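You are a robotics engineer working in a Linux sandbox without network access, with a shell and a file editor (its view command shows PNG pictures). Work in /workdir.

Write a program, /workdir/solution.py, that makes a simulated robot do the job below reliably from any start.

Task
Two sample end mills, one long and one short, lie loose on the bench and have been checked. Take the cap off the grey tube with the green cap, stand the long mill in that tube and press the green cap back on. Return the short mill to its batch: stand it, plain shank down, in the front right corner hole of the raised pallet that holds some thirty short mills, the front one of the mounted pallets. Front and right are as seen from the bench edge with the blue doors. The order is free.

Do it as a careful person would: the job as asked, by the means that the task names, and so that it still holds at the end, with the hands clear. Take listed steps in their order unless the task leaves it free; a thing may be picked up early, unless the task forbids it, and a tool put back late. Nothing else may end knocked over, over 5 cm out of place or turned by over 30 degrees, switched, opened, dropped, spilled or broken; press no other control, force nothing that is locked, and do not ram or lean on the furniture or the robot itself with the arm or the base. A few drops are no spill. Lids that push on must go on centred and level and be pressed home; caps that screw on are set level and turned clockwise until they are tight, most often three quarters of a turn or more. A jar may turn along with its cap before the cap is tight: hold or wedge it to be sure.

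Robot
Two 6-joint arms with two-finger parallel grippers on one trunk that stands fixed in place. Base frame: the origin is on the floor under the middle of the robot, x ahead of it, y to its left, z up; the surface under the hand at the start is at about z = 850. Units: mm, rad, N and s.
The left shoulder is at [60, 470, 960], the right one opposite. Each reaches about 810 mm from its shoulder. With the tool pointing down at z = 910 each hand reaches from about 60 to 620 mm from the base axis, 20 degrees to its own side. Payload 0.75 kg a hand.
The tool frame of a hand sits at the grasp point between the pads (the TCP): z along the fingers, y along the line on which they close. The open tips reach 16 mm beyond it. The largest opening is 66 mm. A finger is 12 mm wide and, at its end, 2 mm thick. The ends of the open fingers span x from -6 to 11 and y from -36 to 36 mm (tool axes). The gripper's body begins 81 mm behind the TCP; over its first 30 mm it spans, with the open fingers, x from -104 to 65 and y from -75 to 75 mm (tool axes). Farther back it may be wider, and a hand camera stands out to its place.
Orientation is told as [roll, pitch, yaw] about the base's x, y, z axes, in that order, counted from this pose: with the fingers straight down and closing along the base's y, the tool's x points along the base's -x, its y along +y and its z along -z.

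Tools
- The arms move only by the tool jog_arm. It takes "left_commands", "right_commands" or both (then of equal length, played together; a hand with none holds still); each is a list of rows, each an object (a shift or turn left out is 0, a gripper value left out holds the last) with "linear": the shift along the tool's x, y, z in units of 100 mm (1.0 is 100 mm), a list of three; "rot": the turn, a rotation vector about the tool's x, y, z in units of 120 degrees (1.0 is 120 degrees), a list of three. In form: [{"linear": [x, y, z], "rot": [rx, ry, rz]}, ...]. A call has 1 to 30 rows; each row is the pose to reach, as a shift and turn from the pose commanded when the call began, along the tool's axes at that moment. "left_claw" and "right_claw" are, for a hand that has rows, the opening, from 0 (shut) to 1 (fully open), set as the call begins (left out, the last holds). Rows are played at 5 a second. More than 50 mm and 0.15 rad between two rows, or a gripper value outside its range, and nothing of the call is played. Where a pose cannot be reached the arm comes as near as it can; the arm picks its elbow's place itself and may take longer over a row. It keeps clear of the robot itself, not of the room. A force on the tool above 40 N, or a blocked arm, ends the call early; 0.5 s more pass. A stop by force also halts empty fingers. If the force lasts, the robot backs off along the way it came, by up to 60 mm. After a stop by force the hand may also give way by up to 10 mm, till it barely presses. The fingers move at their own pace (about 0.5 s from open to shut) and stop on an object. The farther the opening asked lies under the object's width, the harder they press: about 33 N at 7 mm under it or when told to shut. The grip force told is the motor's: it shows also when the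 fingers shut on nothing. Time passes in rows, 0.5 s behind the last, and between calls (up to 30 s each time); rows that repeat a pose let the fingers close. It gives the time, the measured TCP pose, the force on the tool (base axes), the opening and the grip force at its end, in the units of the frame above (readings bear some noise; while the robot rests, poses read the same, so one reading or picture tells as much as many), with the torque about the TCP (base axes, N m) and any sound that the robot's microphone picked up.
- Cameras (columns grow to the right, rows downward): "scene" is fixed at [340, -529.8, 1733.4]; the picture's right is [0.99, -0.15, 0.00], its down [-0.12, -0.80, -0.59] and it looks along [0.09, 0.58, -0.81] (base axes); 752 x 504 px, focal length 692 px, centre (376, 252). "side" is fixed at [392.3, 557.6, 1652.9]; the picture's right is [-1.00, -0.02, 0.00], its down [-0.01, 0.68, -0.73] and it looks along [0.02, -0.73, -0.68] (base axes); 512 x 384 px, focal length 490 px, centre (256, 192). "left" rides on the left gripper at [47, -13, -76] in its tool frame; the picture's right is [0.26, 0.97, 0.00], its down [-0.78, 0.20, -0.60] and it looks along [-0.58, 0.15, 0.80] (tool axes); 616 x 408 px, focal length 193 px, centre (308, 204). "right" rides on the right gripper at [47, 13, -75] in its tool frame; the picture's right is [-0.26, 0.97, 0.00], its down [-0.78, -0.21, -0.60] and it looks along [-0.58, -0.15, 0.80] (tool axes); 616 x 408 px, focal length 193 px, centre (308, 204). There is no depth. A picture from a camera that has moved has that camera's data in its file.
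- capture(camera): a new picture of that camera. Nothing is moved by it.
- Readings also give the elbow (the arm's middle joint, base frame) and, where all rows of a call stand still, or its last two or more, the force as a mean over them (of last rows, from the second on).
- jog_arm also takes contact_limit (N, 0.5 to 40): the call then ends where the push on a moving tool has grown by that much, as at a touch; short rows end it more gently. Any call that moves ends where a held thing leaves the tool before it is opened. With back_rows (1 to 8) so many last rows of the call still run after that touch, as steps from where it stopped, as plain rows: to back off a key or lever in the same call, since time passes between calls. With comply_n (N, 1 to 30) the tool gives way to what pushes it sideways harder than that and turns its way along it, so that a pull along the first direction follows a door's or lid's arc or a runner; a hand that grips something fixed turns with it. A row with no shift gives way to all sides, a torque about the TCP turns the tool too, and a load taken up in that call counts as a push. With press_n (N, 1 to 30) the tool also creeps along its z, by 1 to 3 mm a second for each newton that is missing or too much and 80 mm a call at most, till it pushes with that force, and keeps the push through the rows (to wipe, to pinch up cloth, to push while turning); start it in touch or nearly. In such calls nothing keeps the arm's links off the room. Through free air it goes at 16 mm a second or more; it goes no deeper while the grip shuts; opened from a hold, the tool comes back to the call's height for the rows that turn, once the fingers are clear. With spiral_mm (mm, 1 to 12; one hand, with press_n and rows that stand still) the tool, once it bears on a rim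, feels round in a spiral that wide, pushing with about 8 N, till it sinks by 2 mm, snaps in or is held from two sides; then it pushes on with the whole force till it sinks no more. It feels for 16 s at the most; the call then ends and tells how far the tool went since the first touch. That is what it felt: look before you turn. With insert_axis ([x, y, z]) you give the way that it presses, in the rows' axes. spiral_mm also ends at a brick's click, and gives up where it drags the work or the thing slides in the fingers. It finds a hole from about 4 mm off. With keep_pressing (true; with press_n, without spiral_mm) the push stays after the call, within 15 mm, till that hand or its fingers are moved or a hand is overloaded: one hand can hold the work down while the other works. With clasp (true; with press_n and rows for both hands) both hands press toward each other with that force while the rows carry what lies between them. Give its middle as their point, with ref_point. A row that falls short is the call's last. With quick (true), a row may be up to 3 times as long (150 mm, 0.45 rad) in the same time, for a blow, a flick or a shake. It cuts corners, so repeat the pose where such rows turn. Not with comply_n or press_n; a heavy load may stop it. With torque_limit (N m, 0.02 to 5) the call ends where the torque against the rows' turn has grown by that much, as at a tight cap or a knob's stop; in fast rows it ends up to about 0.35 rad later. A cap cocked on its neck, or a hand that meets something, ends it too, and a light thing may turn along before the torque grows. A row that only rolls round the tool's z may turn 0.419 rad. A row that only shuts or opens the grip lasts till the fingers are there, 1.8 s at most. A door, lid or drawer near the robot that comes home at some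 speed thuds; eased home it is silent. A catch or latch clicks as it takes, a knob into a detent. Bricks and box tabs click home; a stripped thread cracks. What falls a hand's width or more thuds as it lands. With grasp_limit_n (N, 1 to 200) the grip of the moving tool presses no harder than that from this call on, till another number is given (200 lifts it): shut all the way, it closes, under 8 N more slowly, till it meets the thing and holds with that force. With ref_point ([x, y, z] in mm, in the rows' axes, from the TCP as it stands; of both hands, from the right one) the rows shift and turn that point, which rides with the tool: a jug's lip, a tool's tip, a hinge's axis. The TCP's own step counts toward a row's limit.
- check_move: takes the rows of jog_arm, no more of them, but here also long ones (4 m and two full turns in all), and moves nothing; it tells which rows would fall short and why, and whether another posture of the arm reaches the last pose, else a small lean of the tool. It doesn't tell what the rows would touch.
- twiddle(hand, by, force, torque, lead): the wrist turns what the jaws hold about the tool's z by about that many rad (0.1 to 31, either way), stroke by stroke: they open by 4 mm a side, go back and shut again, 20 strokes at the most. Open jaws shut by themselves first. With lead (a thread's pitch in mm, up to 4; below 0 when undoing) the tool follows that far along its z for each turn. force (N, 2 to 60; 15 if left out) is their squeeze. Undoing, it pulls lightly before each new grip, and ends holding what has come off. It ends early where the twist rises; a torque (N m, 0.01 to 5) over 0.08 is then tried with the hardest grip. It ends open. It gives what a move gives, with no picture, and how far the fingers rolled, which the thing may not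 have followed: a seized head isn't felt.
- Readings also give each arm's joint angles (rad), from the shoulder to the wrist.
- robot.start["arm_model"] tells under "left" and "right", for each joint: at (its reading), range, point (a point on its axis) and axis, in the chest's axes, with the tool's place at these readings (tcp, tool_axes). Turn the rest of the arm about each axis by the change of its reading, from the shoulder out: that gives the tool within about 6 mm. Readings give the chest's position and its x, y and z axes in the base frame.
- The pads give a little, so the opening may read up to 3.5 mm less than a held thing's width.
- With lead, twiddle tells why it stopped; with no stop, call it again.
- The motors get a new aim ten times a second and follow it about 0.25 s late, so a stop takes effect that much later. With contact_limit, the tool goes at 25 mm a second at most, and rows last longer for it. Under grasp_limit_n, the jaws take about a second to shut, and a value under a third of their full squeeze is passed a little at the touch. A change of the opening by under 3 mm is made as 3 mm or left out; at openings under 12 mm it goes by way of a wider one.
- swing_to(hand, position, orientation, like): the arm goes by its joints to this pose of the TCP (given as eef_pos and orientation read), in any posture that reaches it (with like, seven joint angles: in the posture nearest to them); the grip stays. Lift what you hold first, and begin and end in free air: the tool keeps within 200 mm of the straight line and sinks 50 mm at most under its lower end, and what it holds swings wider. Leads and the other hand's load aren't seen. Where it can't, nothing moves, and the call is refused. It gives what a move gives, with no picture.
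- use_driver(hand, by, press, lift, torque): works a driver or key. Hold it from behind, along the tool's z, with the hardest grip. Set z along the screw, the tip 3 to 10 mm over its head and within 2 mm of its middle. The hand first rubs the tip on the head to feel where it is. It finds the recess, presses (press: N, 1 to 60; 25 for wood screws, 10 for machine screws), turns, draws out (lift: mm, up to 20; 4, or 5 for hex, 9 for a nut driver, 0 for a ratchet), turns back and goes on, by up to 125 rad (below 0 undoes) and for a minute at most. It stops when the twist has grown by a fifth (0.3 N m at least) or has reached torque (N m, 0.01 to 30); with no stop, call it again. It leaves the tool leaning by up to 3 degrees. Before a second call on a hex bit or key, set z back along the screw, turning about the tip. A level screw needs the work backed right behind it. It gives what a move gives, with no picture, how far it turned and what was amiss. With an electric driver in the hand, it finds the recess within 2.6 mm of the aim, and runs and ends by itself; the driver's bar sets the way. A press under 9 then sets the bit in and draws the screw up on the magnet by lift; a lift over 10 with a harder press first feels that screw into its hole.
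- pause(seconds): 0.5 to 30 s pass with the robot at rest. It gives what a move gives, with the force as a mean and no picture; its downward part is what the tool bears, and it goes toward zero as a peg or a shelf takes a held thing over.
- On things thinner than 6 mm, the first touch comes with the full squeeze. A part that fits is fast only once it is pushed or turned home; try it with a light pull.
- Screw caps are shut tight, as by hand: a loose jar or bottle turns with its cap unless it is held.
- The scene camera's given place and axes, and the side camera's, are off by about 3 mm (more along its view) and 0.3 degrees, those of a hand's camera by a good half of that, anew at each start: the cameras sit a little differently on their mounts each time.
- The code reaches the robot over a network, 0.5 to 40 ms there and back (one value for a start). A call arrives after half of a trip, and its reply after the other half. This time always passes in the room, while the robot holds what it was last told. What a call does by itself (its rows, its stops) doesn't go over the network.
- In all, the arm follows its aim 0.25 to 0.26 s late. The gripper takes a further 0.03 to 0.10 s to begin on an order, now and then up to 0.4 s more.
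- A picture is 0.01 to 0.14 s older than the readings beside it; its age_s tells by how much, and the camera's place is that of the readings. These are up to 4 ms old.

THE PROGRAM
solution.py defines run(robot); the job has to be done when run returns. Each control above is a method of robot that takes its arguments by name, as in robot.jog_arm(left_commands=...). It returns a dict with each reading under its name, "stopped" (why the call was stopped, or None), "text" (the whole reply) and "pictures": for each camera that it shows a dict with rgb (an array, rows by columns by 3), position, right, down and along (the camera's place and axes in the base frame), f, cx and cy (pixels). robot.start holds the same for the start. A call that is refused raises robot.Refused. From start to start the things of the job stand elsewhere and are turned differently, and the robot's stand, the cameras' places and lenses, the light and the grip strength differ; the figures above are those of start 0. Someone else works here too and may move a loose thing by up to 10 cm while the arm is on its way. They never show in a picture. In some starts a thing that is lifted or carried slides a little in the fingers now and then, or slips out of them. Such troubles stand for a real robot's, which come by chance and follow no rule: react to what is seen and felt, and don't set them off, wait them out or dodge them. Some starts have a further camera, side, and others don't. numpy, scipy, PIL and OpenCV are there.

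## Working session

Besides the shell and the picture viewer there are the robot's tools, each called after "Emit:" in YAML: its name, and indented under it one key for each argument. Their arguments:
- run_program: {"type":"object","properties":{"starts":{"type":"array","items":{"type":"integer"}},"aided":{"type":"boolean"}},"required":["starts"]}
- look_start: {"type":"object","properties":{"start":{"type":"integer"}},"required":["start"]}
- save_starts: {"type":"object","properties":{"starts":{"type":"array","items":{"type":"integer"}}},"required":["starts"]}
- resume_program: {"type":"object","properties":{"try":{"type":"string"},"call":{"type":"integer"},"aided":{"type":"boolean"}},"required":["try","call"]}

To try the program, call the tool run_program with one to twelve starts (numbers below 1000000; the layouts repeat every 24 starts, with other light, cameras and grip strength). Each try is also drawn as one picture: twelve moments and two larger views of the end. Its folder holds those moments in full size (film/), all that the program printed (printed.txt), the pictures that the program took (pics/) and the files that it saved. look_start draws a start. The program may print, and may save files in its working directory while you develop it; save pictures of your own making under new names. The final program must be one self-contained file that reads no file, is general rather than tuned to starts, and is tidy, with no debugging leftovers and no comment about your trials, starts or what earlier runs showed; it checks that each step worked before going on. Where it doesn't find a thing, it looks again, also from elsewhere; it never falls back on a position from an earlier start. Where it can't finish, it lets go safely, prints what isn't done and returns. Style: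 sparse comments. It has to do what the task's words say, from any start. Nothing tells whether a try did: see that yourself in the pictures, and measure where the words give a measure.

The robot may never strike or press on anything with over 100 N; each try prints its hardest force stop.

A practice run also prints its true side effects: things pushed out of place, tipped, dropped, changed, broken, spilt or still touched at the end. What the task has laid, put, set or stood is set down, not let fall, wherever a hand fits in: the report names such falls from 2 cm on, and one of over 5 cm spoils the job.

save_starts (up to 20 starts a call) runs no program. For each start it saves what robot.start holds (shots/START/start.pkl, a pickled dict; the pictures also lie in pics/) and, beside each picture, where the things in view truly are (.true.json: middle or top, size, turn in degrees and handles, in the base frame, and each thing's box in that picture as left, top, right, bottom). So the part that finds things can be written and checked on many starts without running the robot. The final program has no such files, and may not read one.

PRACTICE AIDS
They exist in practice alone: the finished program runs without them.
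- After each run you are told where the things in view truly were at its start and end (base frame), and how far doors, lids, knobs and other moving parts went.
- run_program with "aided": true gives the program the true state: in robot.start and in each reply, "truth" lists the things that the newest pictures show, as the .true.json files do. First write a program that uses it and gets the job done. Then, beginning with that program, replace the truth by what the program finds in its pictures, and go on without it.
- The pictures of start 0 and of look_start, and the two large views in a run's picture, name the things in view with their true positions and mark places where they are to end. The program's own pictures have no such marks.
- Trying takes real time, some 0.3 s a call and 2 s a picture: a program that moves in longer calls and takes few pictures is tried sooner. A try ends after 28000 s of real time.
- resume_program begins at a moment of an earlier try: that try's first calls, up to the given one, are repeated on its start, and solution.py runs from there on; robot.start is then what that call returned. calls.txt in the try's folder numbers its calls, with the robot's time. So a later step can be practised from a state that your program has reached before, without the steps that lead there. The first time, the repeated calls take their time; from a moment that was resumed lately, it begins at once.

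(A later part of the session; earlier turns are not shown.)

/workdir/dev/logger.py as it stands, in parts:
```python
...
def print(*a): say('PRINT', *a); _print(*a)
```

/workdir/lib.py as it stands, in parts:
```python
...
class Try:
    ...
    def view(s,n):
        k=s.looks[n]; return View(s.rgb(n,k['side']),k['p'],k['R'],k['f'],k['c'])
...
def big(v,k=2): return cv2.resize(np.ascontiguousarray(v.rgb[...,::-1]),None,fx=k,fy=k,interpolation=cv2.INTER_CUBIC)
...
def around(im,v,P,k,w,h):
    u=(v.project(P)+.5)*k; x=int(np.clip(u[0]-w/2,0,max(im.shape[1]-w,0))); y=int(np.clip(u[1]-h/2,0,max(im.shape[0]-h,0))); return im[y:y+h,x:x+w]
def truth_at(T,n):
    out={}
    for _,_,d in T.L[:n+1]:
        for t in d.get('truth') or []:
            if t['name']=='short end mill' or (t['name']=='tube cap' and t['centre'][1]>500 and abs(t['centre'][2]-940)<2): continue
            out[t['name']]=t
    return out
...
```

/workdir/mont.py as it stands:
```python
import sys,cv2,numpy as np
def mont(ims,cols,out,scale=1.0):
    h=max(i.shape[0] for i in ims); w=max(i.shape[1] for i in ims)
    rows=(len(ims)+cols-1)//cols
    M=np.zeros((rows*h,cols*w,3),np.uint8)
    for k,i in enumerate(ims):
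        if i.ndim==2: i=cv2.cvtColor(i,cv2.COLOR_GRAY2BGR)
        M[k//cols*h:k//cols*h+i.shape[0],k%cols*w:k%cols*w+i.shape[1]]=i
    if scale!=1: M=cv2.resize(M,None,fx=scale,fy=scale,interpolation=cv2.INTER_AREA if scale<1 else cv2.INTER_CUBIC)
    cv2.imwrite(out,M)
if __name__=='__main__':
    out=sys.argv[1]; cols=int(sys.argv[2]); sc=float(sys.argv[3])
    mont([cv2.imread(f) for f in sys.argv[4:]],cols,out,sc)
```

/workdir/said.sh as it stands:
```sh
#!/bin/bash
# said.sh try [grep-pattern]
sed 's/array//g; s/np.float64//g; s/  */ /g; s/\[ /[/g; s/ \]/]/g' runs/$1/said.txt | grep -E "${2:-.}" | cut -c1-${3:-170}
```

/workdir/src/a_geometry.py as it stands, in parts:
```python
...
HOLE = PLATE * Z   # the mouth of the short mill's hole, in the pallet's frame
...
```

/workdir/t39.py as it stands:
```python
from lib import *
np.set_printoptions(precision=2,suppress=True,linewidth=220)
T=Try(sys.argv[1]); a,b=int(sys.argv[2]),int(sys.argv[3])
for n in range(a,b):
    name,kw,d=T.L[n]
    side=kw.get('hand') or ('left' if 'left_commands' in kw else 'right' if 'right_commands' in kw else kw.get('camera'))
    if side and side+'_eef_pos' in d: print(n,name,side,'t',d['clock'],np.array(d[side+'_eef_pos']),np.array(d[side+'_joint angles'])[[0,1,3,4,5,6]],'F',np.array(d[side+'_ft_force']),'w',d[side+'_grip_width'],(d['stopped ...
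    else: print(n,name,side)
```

Emit:
run_program:
  starts: [17,18,19,21,22,23,5,20]
  aided: true

```text
start 17: the program ran to its end; ended at 401 s after 349 calls; force stops 0; side effects: none; picture: runs/029_start17/film.png
truly, at the start (base frame, mm): long tool tube middle [443.0, 173.0, 917.0], turned -133.0 degrees; long sample mill middle [341.0, 200.0, 855.0], turned -90.0 degrees; tube top [443.0, 173.0, 854.0], turned -133.0 degrees; short sample mill middle [361.0, -70.0, 855.0], turned -90.0 degrees; front pallet front right hole top [631.0, -57.0, 977.0], turned -90.0 degrees; tube cap middle [443.0, 173.0, 980.0], turned -133.0 degrees; short end mill middle [631.0, 43.0, 1021.0], turned 136.0 degrees; short end mill middle [631.0, 23.0, 1021.0], turned -108.0 degrees; short end mill middle [631.0, 4.0, 1021.0], turned 157.0 degrees; short end mill middle [651.0, 44.0, 1021.0], turned 82.0 degrees; short end mill middle [651.0, 23.0, 1021.0], turned 79.0 degrees; short end mill middle [651.0, 4.0, 1021.0], turned -174.0 degrees; short end mill middle [671.0, 43.0, 1021.0], turned 147.0 degrees; pulse key middle [596.0, -625.0, 909.0], slid to -0.0 (shut 0.0, open 4.0); short end mill middle [671.0, 24.0, 1021.0], turned 44.0 degrees; short end mill middle [671.0, 4.0, 1021.0], turned -128.0 degrees
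truly, at the end (base frame, mm): long tool tube middle [443.0, 172.0, 917.0], turned -134.0 degrees; long sample mill middle [443.0, 173.0, 918.0], turned 55.0 degrees; tube top [443.0, 172.0, 854.0], turned -134.0 degrees; short sample mill middle [631.0, -56.0, 1021.0], turned 165.0 degrees; front pallet front right hole top [631.0, -56.0, 977.0], turned -90.0 degrees; tube cap middle [350.0, 620.0, 940.0], turned -90.0 degrees; tube cap middle [443.0, 172.0, 980.0], turned -133.0 degrees; short tool tube middle [350.0, 620.0, 897.0], turned -90.0 degrees; tube cap middle [350.0, 700.0, 940.0], turned -90.0 degrees; measure key middle [610.0, 380.0, 889.0], slid to -0.0 (shut 0.0, open 4.0); short tool tube middle [350.0, 700.0, 897.0], turned -90.0 degrees; pulse key middle [596.0, -625.0, 909.0], slid to -0.0 (shut 0.0, open 4.0); axis carriage middle [554.0, 760.0, 1313.0], slid to 0.0 (shut 0.0, open 490.0); gauge probe middle [666.0, 396.0, 897.0], slid to 0.0 (shut 0.0, open 80.0)
truly, parts that move: pulse key slides from 0 (shut) to 4 (open) mm: -0 at the start, -0 to -0 on the way, -0 at the end; measure key slides from 0 (shut) to 4 (open) mm: -0 at the start, -0 to -0 on the way, -0 at the end; axis carriage slides from 0 (shut) to 490 (open) mm: 0 at the start, 0 to 0 on the way, 0 at the end; gauge probe slides from 0 (shut) to 80 (open) mm: 0 at the start, 0 to 0 on the way, 0 at the end
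the short mill is not where it was

start 18: the program ran to its end; ended at 347 s after 303 calls; force stops 0; side effects: none; picture: runs/029_start18/film.png
truly, at the start (base frame, mm): long tool tube middle [525.0, 123.0, 917.0], turned -148.0 degrees; long sample mill middle [391.0, 150.0, 855.0], turned -90.0 degrees; tube top [525.0, 123.0, 854.0], turned -148.0 degrees; short sample mill middle [411.0, -120.0, 855.0], turned -90.0 degrees; front pallet front right hole top [681.0, -107.0, 977.0], turned -90.0 degrees; tube cap middle [525.0, 123.0, 980.0], turned -148.0 degrees
truly, at the end (base frame, mm): long tool tube middle [525.0, 119.0, 917.0], turned -145.0 degrees; long sample mill middle [528.0, 121.0, 918.0], turned 52.0 degrees; tube top [525.0, 119.0, 854.0], turned -145.0 degrees; short sample mill middle [681.0, -111.0, 1031.0], turned 135.0 degrees; front pallet front right hole top [681.0, -106.0, 977.0], turned -90.0 degrees; tube cap middle [400.0, 570.0, 940.0], turned -90.0 degrees; short tool tube middle [400.0, 570.0, 897.0], turned -90.0 degrees; tube cap middle [400.0, 650.0, 940.0], turned -90.0 degrees; short tool tube middle [400.0, 650.0, 897.0], turned -90.0 degrees; tube cap middle [525.0, 119.0, 980.0], turned -148.0 degrees; axis carriage middle [604.0, 710.0, 1313.0], slid to 0.0 (shut 0.0, open 490.0); measure key middle [660.0, 330.0, 889.0], slid to -0.0 (shut 0.0, open 4.0)
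truly, parts that move: measure key slides from 0 (shut) to 4 (open) mm: -0 at the start, -0 to -0 on the way, -0 at the end; axis carriage slides from 0 (shut) to 490 (open) mm: 0 at the start, 0 to 0 on the way, 0 at the end; gauge probe slides from 0 (shut) to 80 (open) mm: 0 at the start, 0 to 0 on the way, 0 at the end

start 19: the program ran to its end; ended at 398 s after 342 calls; force stops 0; side effects: none; picture: runs/029_start19/film.png
truly, at the start (base frame, mm): long tool tube middle [511.0, 125.0, 917.0], turned -67.0 degrees; long sample mill middle [341.0, 200.0, 855.0], turned -90.0 degrees; tube top [511.0, 125.0, 854.0], turned -67.0 degrees; short sample mill middle [361.0, -70.0, 855.0], turned -90.0 degrees; front pallet front right hole top [631.0, -57.0, 977.0], turned -90.0 degrees; tube cap middle [511.0, 125.0, 980.0], turned -67.0 degrees; short end mill middle [631.0, 43.0, 1021.0], turned 136.0 degrees; pulse key middle [596.0, -625.0, 909.0], slid to -0.0 (shut 0.0, open 4.0); short end mill middle [631.0, 23.0, 1021.0], turned -108.0 degrees; short end mill middle [651.0, 44.0, 1021.0], turned 82.0 degrees; short end mill middle [631.0, 4.0, 1021.0], turned 157.0 degrees; short end mill middle [651.0, 23.0, 1021.0], turned 79.0 degrees; short end mill middle [651.0, 4.0, 1021.0], turned -174.0 degrees; short end mill middle [671.0, 43.0, 1021.0], turned 147.0 degrees
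truly, at the end (base frame, mm): long tool tube middle [511.0, 124.0, 917.0], turned -66.0 degrees; long sample mill middle [508.0, 124.0, 918.0], turned 50.0 degrees; tube top [511.0, 124.0, 854.0], turned -66.0 degrees; short sample mill middle [631.0, -56.0, 1021.0], turned 124.0 degrees; front pallet front right hole top [631.0, -56.0, 977.0], turned -90.0 degrees; tube cap middle [350.0, 620.0, 940.0], turned -90.0 degrees; short tool tube middle [350.0, 620.0, 897.0], turned -90.0 degrees; tube cap middle [350.0, 700.0, 940.0], turned -90.0 degrees; tube cap middle [511.0, 124.0, 980.0], turned -66.0 degrees; measure key middle [610.0, 380.0, 889.0], slid to -0.0 (shut 0.0, open 4.0); short tool tube middle [350.0, 700.0, 897.0], turned -90.0 degrees; gauge probe middle [666.0, 396.0, 897.0], slid to 0.0 (shut 0.0, open 80.0); pulse key middle [596.0, -625.0, 909.0], slid to -0.0 (shut 0.0, open 4.0)
truly, parts that move: pulse key slides from 0 (shut) to 4 (open) mm: -0 at the start, -0 to -0 on the way, -0 at the end; measure key slides from 0 (shut) to 4 (open) mm: -0 at the start, -0 to -0 on the way, -0 at the end; gauge probe slides from 0 (shut) to 80 (open) mm: 0 at the start, 0 to 0 on the way, 0 at the end; axis carriage slides from 0 (shut) to 490 (open) mm: 0 at the start, 0 to 0 on the way, 0 at the end

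start 21: the program ran to its end; ended at 472 s after 390 calls; force stops 0; side effects: none; picture: runs/029_start21/film.png
truly, at the start (base frame, mm): long tool tube middle [415.0, -28.0, 917.0], turned -70.0 degrees; long sample mill middle [341.0, 100.0, 855.0], turned -90.0 degrees; tube top [415.0, -28.0, 854.0], turned -70.0 degrees; short sample mill middle [360.0, -170.0, 855.0], turned -90.0 degrees; front pallet front right hole top [631.0, -157.0, 977.0], turned -90.0 degrees; tube cap middle [350.0, 520.0, 940.0], turned -90.0 degrees; tube cap middle [415.0, -28.0, 980.0], turned -70.0 degrees; tube cap middle [350.0, 600.0, 940.0], turned -90.0 degrees; short tool tube middle [350.0, 520.0, 897.0], turned -90.0 degrees; short tool tube middle [350.0, 600.0, 897.0], turned -90.0 degrees; axis carriage middle [554.0, 660.0, 1313.0], slid to 0.0 (shut 0.0, open 490.0); short end mill middle [631.0, -97.0, 1021.0], turned 157.0 degrees; short end mill middle [631.0, -77.0, 1021.0], turned -108.0 degrees; short end mill middle [631.0, -57.0, 1021.0], turned 136.0 degrees; short end mill middle [651.0, -96.0, 1021.0], turned -174.0 degrees; short end mill middle [651.0, -77.0, 1021.0], turned 79.0 degrees
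truly, at the end (base frame, mm): long tool tube middle [414.0, -29.0, 917.0], turned -67.0 degrees; long sample mill middle [416.0, -30.0, 918.0], turned 27.0 degrees; tube top [414.0, -29.0, 854.0], turned -67.0 degrees; short sample mill middle [509.0, 271.0, 855.0], turned 92.0 degrees; front pallet front right hole top [631.0, -157.0, 977.0], turned -90.0 degrees; tube cap middle [350.0, 520.0, 940.0], turned -90.0 degrees; axis carriage middle [554.0, 660.0, 1313.0], slid to 0.0 (shut 0.0, open 490.0); measure key middle [610.0, 280.0, 889.0], slid to -0.0 (shut 0.0, open 4.0); tube cap middle [414.0, -29.0, 980.0], turned -71.0 degrees; tool pallet middle [650.0, -390.0, 870.0], turned -90.0 degrees; gauge probe middle [666.0, 296.0, 897.0], slid to 0.0 (shut 0.0, open 80.0); short end mill middle [631.0, -97.0, 1021.0], turned 157.0 degrees
truly, parts that move: axis carriage slides from 0 (shut) to 490 (open) mm: 0 at the start, 0 to 0 on the way, 0 at the end; gauge probe slides from 0 (shut) to 80 (open) mm: 0 at the start, 0 to 0 on the way, 0 at the end; measure key slides from 0 (shut) to 4 (open) mm: -0 at the start, -0 to -0 on the way, -0 at the end; pulse key slides from 0 (shut) to 4 (open) mm: -0 at the start, -0 to -0 on the way, -0 at the end; top left drawer slides from 0 (shut) to 400 (open) mm: 0 at the start, 0 to 0 on the way, 0 at the end
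the right arm was stopped on its way: stopped (right hand): the held thing left the tool; the commanded pose is now the measured one
there is no better place for the tube
there is no better place for the tube
there is no better place for the tube
there is no better place for the tube
there is no better place for the tube
Not done: returning the short mill, since there is no better place for the tube.

start 22: the program ran to its end; ended at 383 s after 336 calls; force stops 0; side effects: none; picture: runs/029_start22/film.png
truly, at the start (base frame, mm): long tool tube middle [521.0, 13.0, 917.0], turned -44.0 degrees; long sample mill middle [341.0, 150.0, 855.0], turned -90.0 degrees; tube top [521.0, 13.0, 854.0], turned -44.0 degrees; short sample mill middle [360.0, -120.0, 855.0], turned -90.0 degrees; front pallet front right hole top [631.0, -107.0, 977.0], turned -90.0 degrees; tube cap middle [521.0, 13.0, 980.0], turned -44.0 degrees; short end mill middle [631.0, -47.0, 1021.0], turned 157.0 degrees; short end mill middle [631.0, -27.0, 1021.0], turned -108.0 degrees; short end mill middle [631.0, -7.0, 1021.0], turned 136.0 degrees; short end mill middle [651.0, -46.0, 1021.0], turned -174.0 degrees; short end mill middle [651.0, -27.0, 1021.0], turned 79.0 degrees; short end mill middle [651.0, -7.0, 1021.0], turned 82.0 degrees; short end mill middle [671.0, -47.0, 1021.0], turned -128.0 degrees; short end mill middle [671.0, -27.0, 1021.0], turned 44.0 degrees; short end mill middle [671.0, -7.0, 1021.0], turned 147.0 degrees; short end mill middle [691.0, -67.0, 1021.0], turned 159.0 degrees
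truly, at the end (base frame, mm): long tool tube middle [522.0, 12.0, 917.0], turned -44.0 degrees; long sample mill middle [523.0, 11.0, 918.0], turned 55.0 degrees; tube top [522.0, 12.0, 854.0], turned -44.0 degrees; short sample mill middle [632.0, -106.0, 1021.0], turned 118.0 degrees; front pallet front right hole top [631.0, -107.0, 977.0], turned -90.0 degrees; tube cap middle [350.0, 570.0, 940.0], turned -90.0 degrees; short tool tube middle [350.0, 570.0, 897.0], turned -90.0 degrees; tube cap middle [350.0, 650.0, 940.0], turned -90.0 degrees; short tool tube middle [350.0, 650.0, 897.0], turned -90.0 degrees; measure key middle [610.0, 330.0, 889.0], slid to -0.0 (shut 0.0, open 4.0); gauge probe middle [666.0, 346.0, 897.0], slid to 0.0 (shut 0.0, open 80.0); tool pallet middle [650.0, -340.0, 870.0], turned -90.0 degrees
truly, parts that move: measure key slides from 0 (shut) to 4 (open) mm: -0 at the start, -0 to -0 on the way, -0 at the end; gauge probe slides from 0 (shut) to 80 (open) mm: 0 at the start, 0 to 0 on the way, 0 at the end

start 23: the program ran to its end; ended at 404 s after 347 calls; force stops 0; side effects: none; picture: runs/029_start23/film.png
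truly, at the start (base frame, mm): long tool tube middle [441.0, -67.0, 917.0], turned 148.0 degrees; long sample mill middle [341.0, 150.0, 855.0], turned -90.0 degrees; tube top [441.0, -67.0, 854.0], turned 148.0 degrees; short sample mill middle [360.0, -120.0, 855.0], turned -90.0 degrees; front pallet front right hole top [631.0, -107.0, 977.0], turned -90.0 degrees; tube cap middle [441.0, -67.0, 980.0], turned 148.0 degrees; short end mill middle [631.0, -47.0, 1021.0], turned 157.0 degrees; short end mill middle [631.0, -27.0, 1021.0], turned -108.0 degrees; short end mill middle [631.0, -7.0, 1021.0], turned 136.0 degrees; short end mill middle [651.0, -46.0, 1021.0], turned -174.0 degrees; short end mill middle [651.0, -27.0, 1021.0], turned 79.0 degrees; short end mill middle [651.0, -7.0, 1021.0], turned 82.0 degrees; short end mill middle [671.0, -47.0, 1021.0], turned -128.0 degrees; short end mill middle [671.0, -27.0, 1021.0], turned 44.0 degrees; short end mill middle [691.0, -67.0, 1021.0], turned 159.0 degrees; short end mill middle [671.0, -7.0, 1021.0], turned 147.0 degrees
truly, at the end (base frame, mm): long tool tube middle [437.0, -65.0, 917.0], turned 148.0 degrees; long sample mill middle [437.0, -67.0, 918.0], turned 38.0 degrees; tube top [437.0, -65.0, 854.0], turned 148.0 degrees; short sample mill middle [631.0, -106.0, 1021.0], turned 74.0 degrees; front pallet front right hole top [631.0, -107.0, 977.0], turned -90.0 degrees; tube cap middle [350.0, 570.0, 940.0], turned -90.0 degrees; short tool tube middle [350.0, 570.0, 897.0], turned -90.0 degrees; tube cap middle [350.0, 650.0, 940.0], turned -90.0 degrees; short tool tube middle [350.0, 650.0, 897.0], turned -90.0 degrees; measure key middle [610.0, 330.0, 889.0], slid to -0.0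 (shut 0.0, open 4.0); tube cap middle [437.0, -65.0, 980.0], turned 150.0 degrees; gauge probe middle [666.0, 346.0, 897.0], slid to 0.0 (shut 0.0, open 80.0); tool pallet middle [650.0, -340.0, 870.0], turned -90.0 degrees
truly, parts that move: measure key slides from 0 (shut) to 4 (open) mm: -0 at the start, -0 to -0 on the way, -0 at the end; gauge probe slides from 0 (shut) to 80 (open) mm: 0 at the start, 0 to 0 on the way, 0 at the end
the short mill is not where it was

start 5: the program ran to its end; ended at 444 s after 374 calls; force stops 0; side effects: none; picture: runs/029_start5/film.png
truly, at the start (base frame, mm): long tool tube middle [333.0, 101.0, 917.0], turned 69.0 degrees; long sample mill middle [341.0, 200.0, 855.0], turned -90.0 degrees; tube top [333.0, 101.0, 854.0], turned 69.0 degrees; short sample mill middle [361.0, -70.0, 855.0], turned -90.0 degrees; front pallet front right hole top [631.0, -57.0, 977.0], turned -90.0 degrees; tube cap middle [333.0, 101.0, 980.0], turned 69.0 degrees; short end mill middle [631.0, 43.0, 1021.0], turned 136.0 degrees; short end mill middle [631.0, 23.0, 1021.0], turned -108.0 degrees; pulse key middle [596.0, -625.0, 909.0], slid to -0.0 (shut 0.0, open 4.0); short end mill middle [651.0, 44.0, 1021.0], turned 82.0 degrees; short end mill middle [631.0, 4.0, 1021.0], turned 157.0 degrees; short end mill middle [651.0, 23.0, 1021.0], turned 79.0 degrees; short end mill middle [651.0, 4.0, 1021.0], turned -174.0 degrees; short end mill middle [671.0, 43.0, 1021.0], turned 147.0 degrees; short end mill middle [671.0, 24.0, 1021.0], turned 44.0 degrees
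truly, at the end (base frame, mm): long tool tube middle [333.0, 97.0, 917.0], turned 71.0 degrees; long sample mill middle [335.0, 99.0, 918.0], turned -76.0 degrees; tube top [333.0, 97.0, 854.0], turned 71.0 degrees; short sample mill middle [631.0, -56.0, 1021.0], turned 109.0 degrees; front pallet front right hole top [631.0, -56.0, 977.0], turned -90.0 degrees; tube cap middle [350.0, 620.0, 940.0], turned -90.0 degrees; short tool tube middle [350.0, 620.0, 897.0], turned -90.0 degrees; tube cap middle [333.0, 98.0, 980.0], turned 74.0 degrees; tube cap middle [350.0, 700.0, 940.0], turned -90.0 degrees; measure key middle [610.0, 380.0, 889.0], slid to -0.0 (shut 0.0, open 4.0); short tool tube middle [350.0, 700.0, 897.0], turned -90.0 degrees; gauge probe middle [666.0, 396.0, 897.0], slid to 0.0 (shut 0.0, open 80.0); pulse key middle [596.0, -625.0, 909.0], slid to -0.0 (shut 0.0, open 4.0)
truly, parts that move: pulse key slides from 0 (shut) to 4 (open) mm: -0 at the start, -0 to -0 on the way, -0 at the end; measure key slides from 0 (shut) to 4 (open) mm: -0 at the start, -0 to -0 on the way, -0 at the end; gauge probe slides from 0 (shut) to 80 (open) mm: 0 at the start, 0 to 0 on the way, 0 at the end; axis carriage slides from 0 (shut) to 490 (open) mm: 0 at the start, 0 to 0 on the way, 0 at the end
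the left arm was stopped on its way: stopped (left hand): the held thing left the tool; the commanded pose is now the measured one

start 20: the program ran to its end; ended at 395 s after 335 calls; force stops 0; side effects: none; picture: runs/029_start20/film.png
truly, at the start (base frame, mm): long tool tube middle [264.0, 71.0, 917.0], turned -12.0 degrees; long sample mill middle [291.0, 150.0, 855.0], turned -90.0 degrees; tube top [264.0, 71.0, 854.0], turned -12.0 degrees; short sample mill middle [310.0, -120.0, 855.0], turned -90.0 degrees; front pallet front right hole top [581.0, -107.0, 977.0], turned -90.0 degrees; tube cap middle [264.0, 71.0, 980.0], turned -12.0 degrees; short end mill middle [581.0, -47.0, 1021.0], turned 157.0 degrees; short end mill middle [581.0, -27.0, 1021.0], turned -108.0 degrees; short end mill middle [581.0, -7.0, 1021.0], turned 136.0 degrees; short end mill middle [601.0, -46.0, 1021.0], turned -174.0 degrees; short end mill middle [601.0, -27.0, 1021.0], turned 79.0 degrees; short end mill middle [601.0, -7.0, 1021.0], turned 82.0 degrees; short end mill middle [621.0, -47.0, 1021.0], turned -128.0 degrees; short end mill middle [621.0, -27.0, 1021.0], turned 44.0 degrees; short end mill middle [621.0, -7.0, 1021.0], turned 147.0 degrees; short end mill middle [641.0, -67.0, 1021.0], turned 159.0 degrees
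truly, at the end (base frame, mm): long tool tube middle [265.0, 73.0, 917.0], turned -11.0 degrees; long sample mill middle [264.0, 72.0, 918.0], turned 15.0 degrees; tube top [265.0, 73.0, 854.0], turned -11.0 degrees; short sample mill middle [582.0, -107.0, 1021.0], turned 134.0 degrees; front pallet front right hole top [581.0, -107.0, 977.0], turned -90.0 degrees; tube cap middle [300.0, 570.0, 940.0], turned -90.0 degrees; short tool tube middle [300.0, 570.0, 897.0], turned -90.0 degrees; tube cap middle [300.0, 650.0, 940.0], turned -90.0 degrees; measure key middle [560.0, 330.0, 889.0], slid to -0.0 (shut 0.0, open 4.0); short tool tube middle [300.0, 650.0, 897.0], turned -90.0 degrees; gauge probe middle [616.0, 346.0, 897.0], slid to 0.0 (shut 0.0, open 80.0); tube cap middle [265.0, 73.0, 980.0], turned -16.0 degrees; tool pallet middle [600.0, -340.0, 870.0], turned -90.0 degrees; pulse key middle [546.0, -675.0, 909.0], slid to -0.0 (shut 0.0, open 4.0)
truly, parts that move: measure key slides from 0 (shut) to 4 (open) mm: -0 at the start, -0 to -0 on the way, -0 at the end; gauge probe slides from 0 (shut) to 80 (open) mm: 0 at the start, 0 to 0 on the way, 0 at the end; pulse key slides from 0 (shut) to 4 (open) mm: -0 at the start, -0 to -0 on the way, -0 at the end
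```

```bash
cd /workdir
./said.sh 029_start18 "mill|held|in |down|stands" 150 | head -20; python - <<'E'
from lib import *
T=Try('029_start18')
for n in range(150,215):
    name,kw,d=T.L[n]
    for t in d.get('truth') or []:
        if t['name']=='short sample mill' and n>160: print(n,name,t['centre'],t['tilt'],d.get('right_grip_width'),d.get('right_ft_force'))
E
```

```text
[142] mill [-0. 0.3 0.] [-0. -1.5 -2.]
[156] held 89.00 [1.3 0. 0.9] 0.30 0.66 1.53
[162] in [-3.2 5.3 -0.] [-0.6 -1.8 -11.]
[164] down [-3.3 -1.1 -13.3]
[168] stands 0.68 [-1.8 -1. 8.] 57.43
[168] done returning the short mill
[233] mill [-0. -1.4 0.] [0.4 0. -1.5]
[243] held 128.00 [1. 0. 1.6] 1.46 0.63 1.68
[246] held 128.00 [-10.5 0. -5.8] 0.00 0.59 -11.99
[249] down [-1. 1.1 -2.7]
[294] done packing the long mill
161 jog_arm [675.0, -99.0, 1054.0] 12 8.6 [6.2, 0.7, 0.4]
162 jog_arm [677.0, -102.0, 1046.0] 8 9.0 [-1.8, -3.0, -3.9]
163 jog_arm [680.0, -106.0, 1038.0] 1 9.0 [9.2, 6.1, 0.7]
164 jog_arm [681.0, -106.0, 1032.0] 1 9.0 [19.8, 11.7, 5.4]
165 jog_arm [681.0, -111.0, 1031.0] 12 21.8 [7.5, 3.5, 2.2]
166 jog_arm [681.0, -111.0, 1031.0] 12 21.8 [5.8, 4.6, 2.6]
167 pause [681.0, -111.0, 1031.0] 12 21.8 [6.7, 3.9, 1.3]
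168 capture [681.0, -111.0, 1031.0] 12 None None
169 swing_to [681.0, -111.0, 1031.0] 12 21.8 [16.1, 9.1, 3.4]
170 swing_to [681.0, -111.0, 1031.0] 12 21.8 [13.6, 5.1, 6.5]
171 swing_to [681.0, -111.0, 1031.0] 12 21.8 [10.4, 4.0, 9.0]
172 jog_arm [681.0, -111.0, 1031.0] 12 21.8 [1.1, 1.0, -0.2]
173 swing_to [681.0, -111.0, 1031.0] 12 21.8 [0.4, 0.5, -0.6]
174 swing_to [681.0, -111.0, 1031.0] 12 21.8 [0.4, 1.1, -0.6]
175 jog_arm [681.0, -111.0, 1031.0] 12 21.8 [0.4, 1.3, -0.1]
176 pause [681.0, -111.0, 1031.0] 12 21.8 [0.3, 0.6, 0.6]
177 capture [681.0, -111.0, 1031.0] 12 None None
178 swing_to [681.0, -111.0, 1031.0] 12 21.8 [1.7, -1.1, 0.2]
179 jog_arm [681.0, -111.0, 1031.0] 12 21.8 [1.0, 0.4, -0.1]
180 pause [681.0, -111.0, 1031.0] 12 21.8 [1.2, 0.7, -0.1]
181 capture [681.0, -111.0, 1031.0] 12 None None
182 jog_arm [681.0, -111.0, 1031.0] 12 65.9 [1.1, 0.1, 2.0]
183 swing_to [681.0, -111.0, 1031.0] 12 65.9 [-11.8, -6.4, -6.0]
184 swing_to [681.0, -111.0, 1031.0] 12 65.9 [-12.3, -10.7, -1.4]
185 swing_to [681.0, -111.0, 1031.0] 12 65.9 [-9.6, -13.6, 4.9]
186 jog_arm [681.0, -111.0, 1031.0] 12 65.9 [-2.1, -3.9, -1.4]
187 pause [681.0, -111.0, 1031.0] 12 65.9 [1.0, 1.3, -0.7]
188 capture [681.0, -111.0, 1031.0] 12 None None
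189 jog_arm [681.0, -111.0, 1031.0] 12 65.9 [-0.6, -0.7, -0.6]
190 pause [681.0, -111.0, 1031.0] 12 65.9 [-0.2, 1.2, -0.4]
191 capture [681.0, -111.0, 1031.0] 12 None None
192 jog_arm [681.0, -111.0, 1031.0] 12 65.9 [4.8, 7.3, -2.2]
193 jog_arm [681.0, -111.0, 1031.0] 12 65.9 [-2.8, -3.6, -2.1]
194 jog_arm [681.0, -111.0, 1031.0] 12 25.0 [-3.0, -5.5, 0.3]
195 jog_arm [681.0, -111.0, 1031.0] 12 25.0 [-3.0, -3.8, -0.4]
196 swing_to [681.0, -111.0, 1031.0] 12 25.0 [-2.8, -3.1, 0.0]
197 swing_to [681.0, -111.0, 1031.0] 12 25.0 [-1.1, -2.8, 0.0]
198 jog_arm [681.0, -111.0, 1031.0] 12 25.0 [-2.3, -2.9, 0.0]
199 pause [681.0, -111.0, 1031.0] 12 25.0 [-1.2, -2.2, -0.8]
200 capture [681.0, -111.0, 1031.0] 12 None None
201 jog_arm [681.0, -111.0, 1031.0] 12 25.0 [-0.4, -2.4, -0.4]
202 pause [681.0, -111.0, 1031.0] 12 25.0 [-1.3, -1.5, -0.4]
203 capture [681.0, -111.0, 1031.0] 12 None None
204 jog_arm [681.0, -111.0, 1031.0] 12 25.0 [-0.8, -1.5, -0.1]
205 jog_arm [681.0, -111.0, 1031.0] 12 25.0 [0.1, -0.5, 0.2]
206 jog_arm [681.0, -111.0, 1031.0] 12 25.0 [-1.5, -2.1, 13.4]
207 jog_arm [681.0, -111.0, 1031.0] 12 25.0 [-1.0, -1.8, 14.1]
208 jog_arm [681.0, -111.0, 1031.0] 12 25.0 [-1.2, -2.8, 14.5]
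209 jog_arm [681.0, -111.0, 1031.0] 12 25.0 [6.3, 9.9, 0.4]
210 jog_arm [681.0, -111.0, 1031.0] 12 25.0 [5.1, 8.5, 0.3]
211 pause [681.0, -111.0, 1031.0] 12 25.0 [5.6, 8.5, 0.0]
212 capture [681.0, -111.0, 1031.0] 12 None None
213 swing_to [681.0, -111.0, 1031.0] 12 25.0 [4.1, 7.5, -0.6]
214 swing_to [681.0, -111.0, 1031.0] 12 25.0 [4.7, 8.1, -0.3]
```

View /workdir/runs/029_start21/film.png

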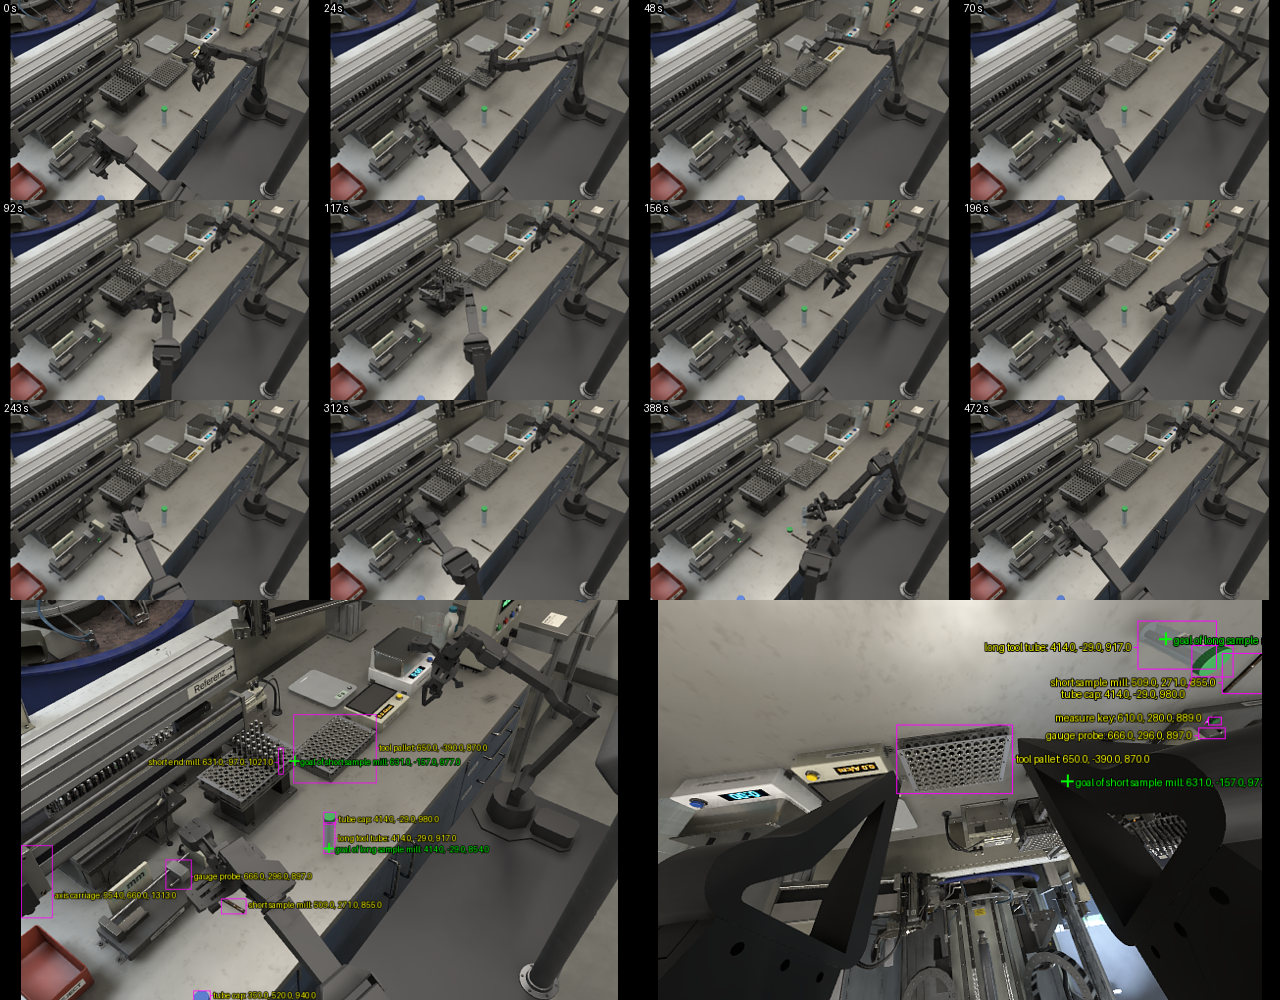

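```bash
cd /workdir && python - <<'E'
from lib import *
T=Try('029_start18'); print([ (n,T.looks[n]['side']) for n in T.looks if 140<n<170])
ims=[]
for n in (149,156,168):
    if n in T.looks:
        v=T.view(n); ims.append(around(big(v,4),v,HOLE+10*Z,4,420,560))
mont(ims,3,'v/a.png',1)
E
python t39.py 029_start18 156 167 | cut -c1-150; for d in runs/029* runs/025* runs/023*; do ./said.sh $(basename $d) "\] in |stands|\] down" 80 | head -3 | tr '\n' ' '; echo; done
```

```text
[(141, 'right'), (150, 'left'), (156, 'left'), (168, 'left')]
156 capture left
157 jog_arm right t 177.8 [ 673.4 -108.2 1068.8] [ 0.55  0.66  0.93 -0.18  0.42 -0.07] F [-8.7 -6.3 -6.4] w 9.0  [] 
158 jog_arm right t 179.1 [ 673.6 -108.4 1069. ] [ 0.56  0.66  0.93 -0.19  0.42 -0.05] F [8.2 4.4 0.2] w 9.0  [] 
159 jog_arm right t 180.4 [ 672.6 -107.6 1069.1] [ 0.56  0.66  0.93 -0.22  0.42 -0.02] F [16.   9.2  4.2] w 9.0  [] 
160 jog_arm right t 181.7 [ 672.8 -107.8 1060.9] [ 0.56  0.66  0.96 -0.24  0.39  0.  ] F [10.9  5.9  2.4] w 9.0  [] 
161 jog_arm right t 183.2 [ 669.1 -105.1 1059.9] [ 0.57  0.65  0.99 -0.28  0.37  0.03] F [6.2 0.7 0.4] w 8.6  [] 
162 jog_arm right t 184.8 [ 671.7 -108.4 1051.5] [ 0.56  0.66  0.99 -0.24  0.36  0.05] F [-1.8 -3.  -3.9] w 9.0  [] 
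163 jog_arm right t 186.2 [ 675.  -113.5 1043.7] [ 0.54  0.67  1.01 -0.15  0.35  0.1 ] F [9.2 6.1 0.7] w 9.0  [] 
164 jog_arm right t 187.8 [ 676.8 -113.5 1037.8] [ 0.54  0.67  1.04 -0.15  0.27  0.09] F [19.8 11.7  5.4] w 9.0  [] 
165 jog_arm right t 189.3 [ 675.8 -114.3 1033.7] [ 0.54  0.67  1.05 -0.15  0.28  0.1 ] F [7.5 3.5 2.2] w 21.8  [] 
166 jog_arm right t 191.0 [ 639.5 -133.8 1050.2] [ 0.54  0.49  1.29 -0.16  0.21  0.1 ] F [5.8 4.6 2.6] w 21.8  [] 
[203] in [-3.8 4.9 -0.8] [-0.4 -1.7 -10.2] [205] down [0.1 -0.3 -4.1] [209] stands 0.77 [0.2 0.1 8.] 45.84 
[162] in [-3.2 5.3 -0.] [-0.6 -1.8 -11.] [164] down [-3.3 -1.1 -13.3] [168] stands 0.68 [-1.8 -1. 8.] 57.43 
[198] in [-2.6 4.6 0.5] [-1.5 -1.4 -11.5] [200] down [-0.7 0. -3.2] [204] stands 0.70 [0.4 0.3 8.] 44.21 
[180] in [-2.3 2.5 -0.7] [-1.8 0.7 -10.3] [182] down [-2. 0.7 -3.9] [186] stands 0.76 [-0.2 -0.1 8.] 44.60 
[334] down [-0.2 1.2 -3.4] 
[186] in [-2.6 4.3 0.6] [-1.4 -0.9 -11.6] [188] down [-1.1 -0.8 -3.7] [192] stands 0.74 [0.9 0.5 8.] 45.06 
[196] in [-3.1 3.4 -1.1] [-0.9 0. -9.9] [198] down [-2.3 0. -3.3] [202] stands 0.75 [0. 0. 8.] 44.22 
[167] in [-3.9 4.8 -0.5] [-0.2 -1.6 -10.5] [169] down [-1. -0.1 -3.3] [173] stands 0.70 [0.8 0.6 8.] 44.99 
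[198] in [-2.6 2.6 0.4] [-1.3 0.8 -11.4] [200] down [-0.7 0. -4.1] [204] stands 0.79 [-0.8 -0.5 8.] 45.41 
[221] in [-2.5 4.5 -0.5] [-1.5 -1.1 -10.5] [223] down [-1.4 -0. -3.7] [227] stands 0.75 [-0.2 -0.1 8.] 44.92 
[205] in [-2.5 5. 0.7] [-1.3 -1.5 -11.7] [207] down [-0.6 -0.1 -2.9] [211] stands 0.73 [-1.1 -0.6 8.] 44.39 
[201] in [-3. 3.5 -0.2] [-1.1 -0.2 -10.8] [203] down [-1. -0.5 -3.8] [207] stands 0.77 [0. 0. 8.] 44.85 
[193] in [-3. 3.9 -0.2] [-1.1 -0.7 -10.8] [195] down [-2.2 0.4 -3.2] [199] stands 0.68 [0.4 0.3 8.] 43.94 
[197] in [-4.2 4.3 -2.5] [-0. -1.1 -8.5] [199] down [-0.6 -0.7 -2.8] [203] stands 0.61 [1. 0.7 8.] 45.42 
[155] in [-3.2 5.3 -0.2] [-0.6 -1.8 -10.8] [157] down [-1. 0.5 -1.8] [161] stands 0.69 [0.7 0.4 8.] 45.26 
[218] in [-2.9 2.5 1.3] [-1. 1. -12.3] [220] down [-2.2 -0.9 -3.8] [224] stands 0.78 [-0.8 -0.5 8.] 48.66 
[195] in [-1.4 4.4 1.3] [-2.4 -0.9 -12.3] [197] down [-1.5 -0.5 -4.3] [201] stands 0.77 [0. 0. 8.] 45.06 
[170] in [-2.1 4.6 1.] [-1.8 -1. -12.] [172] down [-0.9 -0.1 -4.4] [176] stands 0.74 [0. 0. 8.] 44.10 
[173] in [-2.5 3.2 0.1] [-1.6 0.1 -11.1] [175] down [-1.5 -0.5 -4.2] [179] stands 0.81 [0. 0. 8.] 44.51 
[182] in [-2. 4.9 1.1] [-1.9 -1.4 -12.1] [184] down [-1.1 -0.5 -3.2] [188] stands 0.76 [0. 0. 8.] 44.18 
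[340] in [-3.6 4.3 2.3] [-0.2 -0.8 -13.3] [342] down [-1.4 -0.4 -2.7] [346] stands 0.78 [1.1 0.6 8.] 44.28 
[186] in [-3.3 3.8 -1.9] [-0.7 -0.4 -9.1] [188] down [-1.5 -1. -3.1] [192] stands 0.72 [0.6 0.4 8.] 49.23 
```

View /workdir/v/a.png

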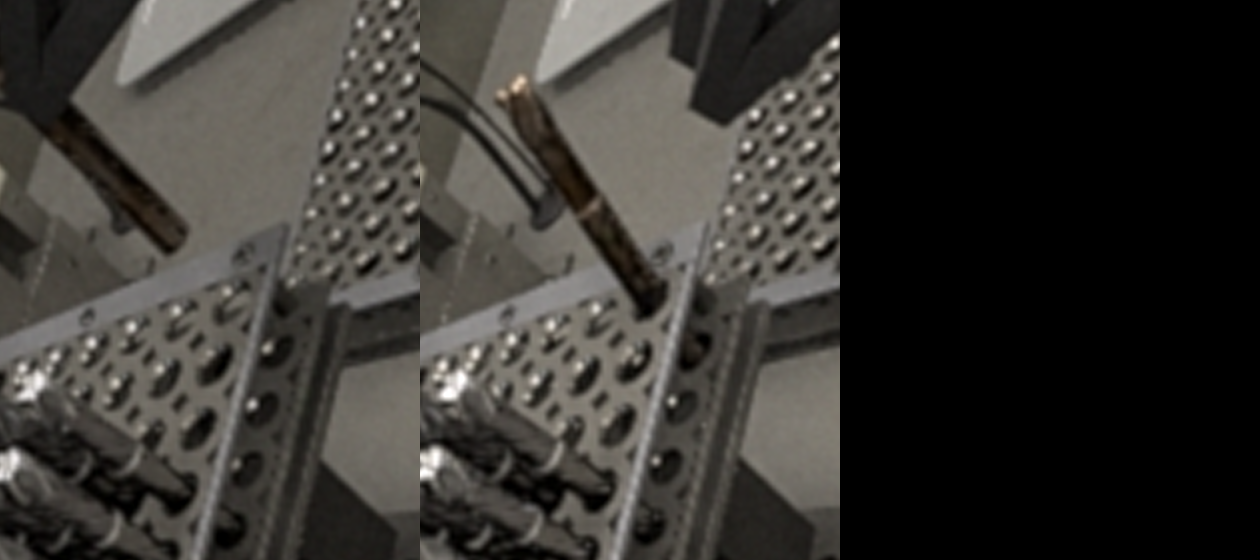

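```bash
cd /workdir && python - <<'E'
from lib import *
for name,what,side in (('029_start21','short sample mill','right'),('029_start5','long sample mill','left')):
    T=Try(name); n0=[i for i,(a,kw,d) in enumerate(T.L) if d.get('stopped') and 'left the tool' in str(d['stopped'])][0]
    for n in range(n0-16,n0+4):
        a,kw,d=T.L[n]
        t=[t for t in d.get('truth') or [] if t['name']==what]
        if side in str(kw) or n>n0-3: print(n,a,d.get('clock'),d.get(side+'_eef_pos'),d.get(side+'_grip_width'),[(x['centre'],x['tilt'],x['yaw']) for x in t])
    print(truth_at(T,n0+25)[what])
E
```

```text
153 jog_arm 186.9 [349.6, -168.6, 918.2] 28.1 [([360.0, -170.0, 855.0], 90, -90.0)]
154 jog_arm 188.6 [349.6, -167.3, 884.1] 28.1 [([360.0, -170.0, 855.0], 90, -90.0)]
155 jog_arm 189.9 [349.5, -169.3, 881.7] 28.1 [([360.0, -170.0, 855.0], 90, -90.0)]
157 capture None None None [([360.0, -170.0, 855.0], 90, -90.0)]
158 jog_arm 192.8 [349.5, -168.2, 866.9] 28.5 [([360.0, -170.0, 855.0], 90, -90.0)]
159 jog_arm 194.3 [349.6, -168.4, 866.9] 8.9 [([360.0, -170.0, 855.0], 90, -90.0)]
160 jog_arm 196.5 [349.6, -170.3, 915.4] 8.9 [([360.0, -172.0, 904.0], 90, -90.0)]
167 pause 205.8 [350.2, -169.7, 916.9] 8.9 [([361.0, -171.0, 905.0], 90, -90.0)]
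168 capture None None None [([361.0, -171.0, 905.0], 90, -90.0)]
169 swing_to 207.3 [443.1, -91.9, 1044.6] 0.0 [([519.0, 23.0, 855.0], 90, -87.0)]
170 swing_to 208.1 [442.7, -92.7, 1043.8] 0.0 [([515.0, 133.0, 855.0], 90, 92.0)]
171 jog_arm 209.4 [443.5, -92.5, 1044.4] 18.1 [([510.0, 249.0, 855.0], 90, -88.0)]
172 swing_to 211.0 [443.4, -92.3, 1044.7] 18.1 [([509.0, 271.0, 855.0], 90, 92.0)]
{'name': 'short sample mill', 'centre': [509.0, 271.0, 855.0], 'size': [10.0, 10.0, 89.0], 'yaw': 92.0, 'tilt': 90, 'foot_top_z': [848.0, 862.0]}
237 jog_arm 279.9 [285.1, 256.3, 993.6] 66.0 [([341.0, 200.0, 855.0], 90, -90.0)]
239 capture None None None [([341.0, 200.0, 855.0], 90, -90.0)]
240 jog_arm 282.6 [285.5, 256.6, 993.8] 27.9 [([341.0, 200.0, 855.0], 90, -90.0)]
241 swing_to 284.1 [286.3, 246.2, 962.5] 27.9 [([341.0, 200.0, 855.0], 90, -90.0)]
242 swing_to 285.6 [285.1, 232.3, 935.2] 27.9 [([341.0, 200.0, 855.0], 90, -90.0)]
243 swing_to 287.1 [282.9, 212.2, 912.5] 27.9 [([341.0, 200.0, 855.0], 90, -90.0)]
244 jog_arm 287.8 [282.1, 211.5, 911.3] 27.9 [([341.0, 200.0, 855.0], 90, -90.0)]
245 jog_arm 289.4 [283.2, 213.7, 877.2] 27.9 [([341.0, 200.0, 855.0], 90, -90.0)]
247 capture None None None [([341.0, 200.0, 855.0], 90, -90.0)]
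248 jog_arm 292.1 [284.4, 213.8, 862.2] 28.7 [([341.0, 200.0, 855.0], 90, -90.0)]
249 jog_arm 293.6 [285.2, 213.2, 862.3] 9.1 [([341.0, 199.0, 855.0], 90, -90.0)]
250 jog_arm 295.8 [281.9, 211.4, 909.2] 9.1 [([340.0, 199.0, 902.0], 90, -90.0)]
251 pause 296.8 [281.9, 211.3, 909.3] 9.1 [([340.0, 199.0, 902.0], 90, -90.0)]
252 capture None None None [([340.0, 199.0, 902.0], 90, -90.0)]
253 swing_to 298.4 [306.2, 158.3, 989.6] 0.0 [([334.0, 140.0, 855.0], 90, 128.0)]
254 swing_to 299.2 [306.1, 158.6, 988.7] 0.0 [([334.0, 140.0, 855.0], 90, 128.0)]
255 jog_arm 300.7 [306.5, 158.5, 989.4] 17.9 [([334.0, 140.0, 855.0], 90, 128.0)]
256 jog_arm 302.4 [304.8, 157.4, 1040.7] 17.9 [([334.0, 140.0, 855.0], 90, 128.0)]
{'name': 'long sample mill', 'centre': [334.0, 140.0, 855.0], 'size': [10.0, 10.0, 128.0], 'yaw': 128.0, 'tilt': 90, 'foot_top_z': [849.0, 862.0]}
```

```bash
cd /workdir && python - <<'E'
from lib import *
rows=[]
for name in ('029_start21','029_start5','029_start18'):
    T=Try(name); last=None
    for a,kw,d in T.L:
        if 'left_eef_pos' not in d: continue
        if a=='swing_to' and last:
            s=kw['hand']; dq=np.abs(np.array(d[s+'_joint angles'])-last[s+'_joint angles']).max()
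            rows.append((dq,np.linalg.norm(np.array(d[s+'_eef_pos'])-last[s+'_eef_pos']),d['clock']-last['clock']))
        last=d
rows=np.array(rows); np.set_printoptions(precision=2)
for lo,hi in ((0,.05),(.05,.1),(.1,.2),(.2,.3),(.3,.4),(.4,.6),(.6,.8),(.8,1.2),(1.2,2)):
    m=(rows[:,0]>=lo)&(rows[:,0]<hi)
    if m.any(): print(lo,hi,m.sum(),'dist',np.median(rows[m,1]).round(),'min t',rows[m,2].min().round(2),'med',np.median(rows[m,2]).round(2))
E
```

```text
0 0.05 2 dist 1.0 min t 0.8 med 0.8
0.1 0.2 7 dist 78.0 min t 0.9 med 1.1
0.2 0.3 19 dist 143.0 min t 0.9 med 1.0
0.3 0.4 30 dist 123.0 min t 0.9 med 1.1
0.4 0.6 80 dist 132.0 min t 1.0 med 1.3
0.6 0.8 77 dist 98.0 min t 1.1 med 1.5
0.8 1.2 138 dist 66.0 min t 1.3 med 1.5
1.2 2 11 dist 71.0 min t 1.6 med 1.7
```

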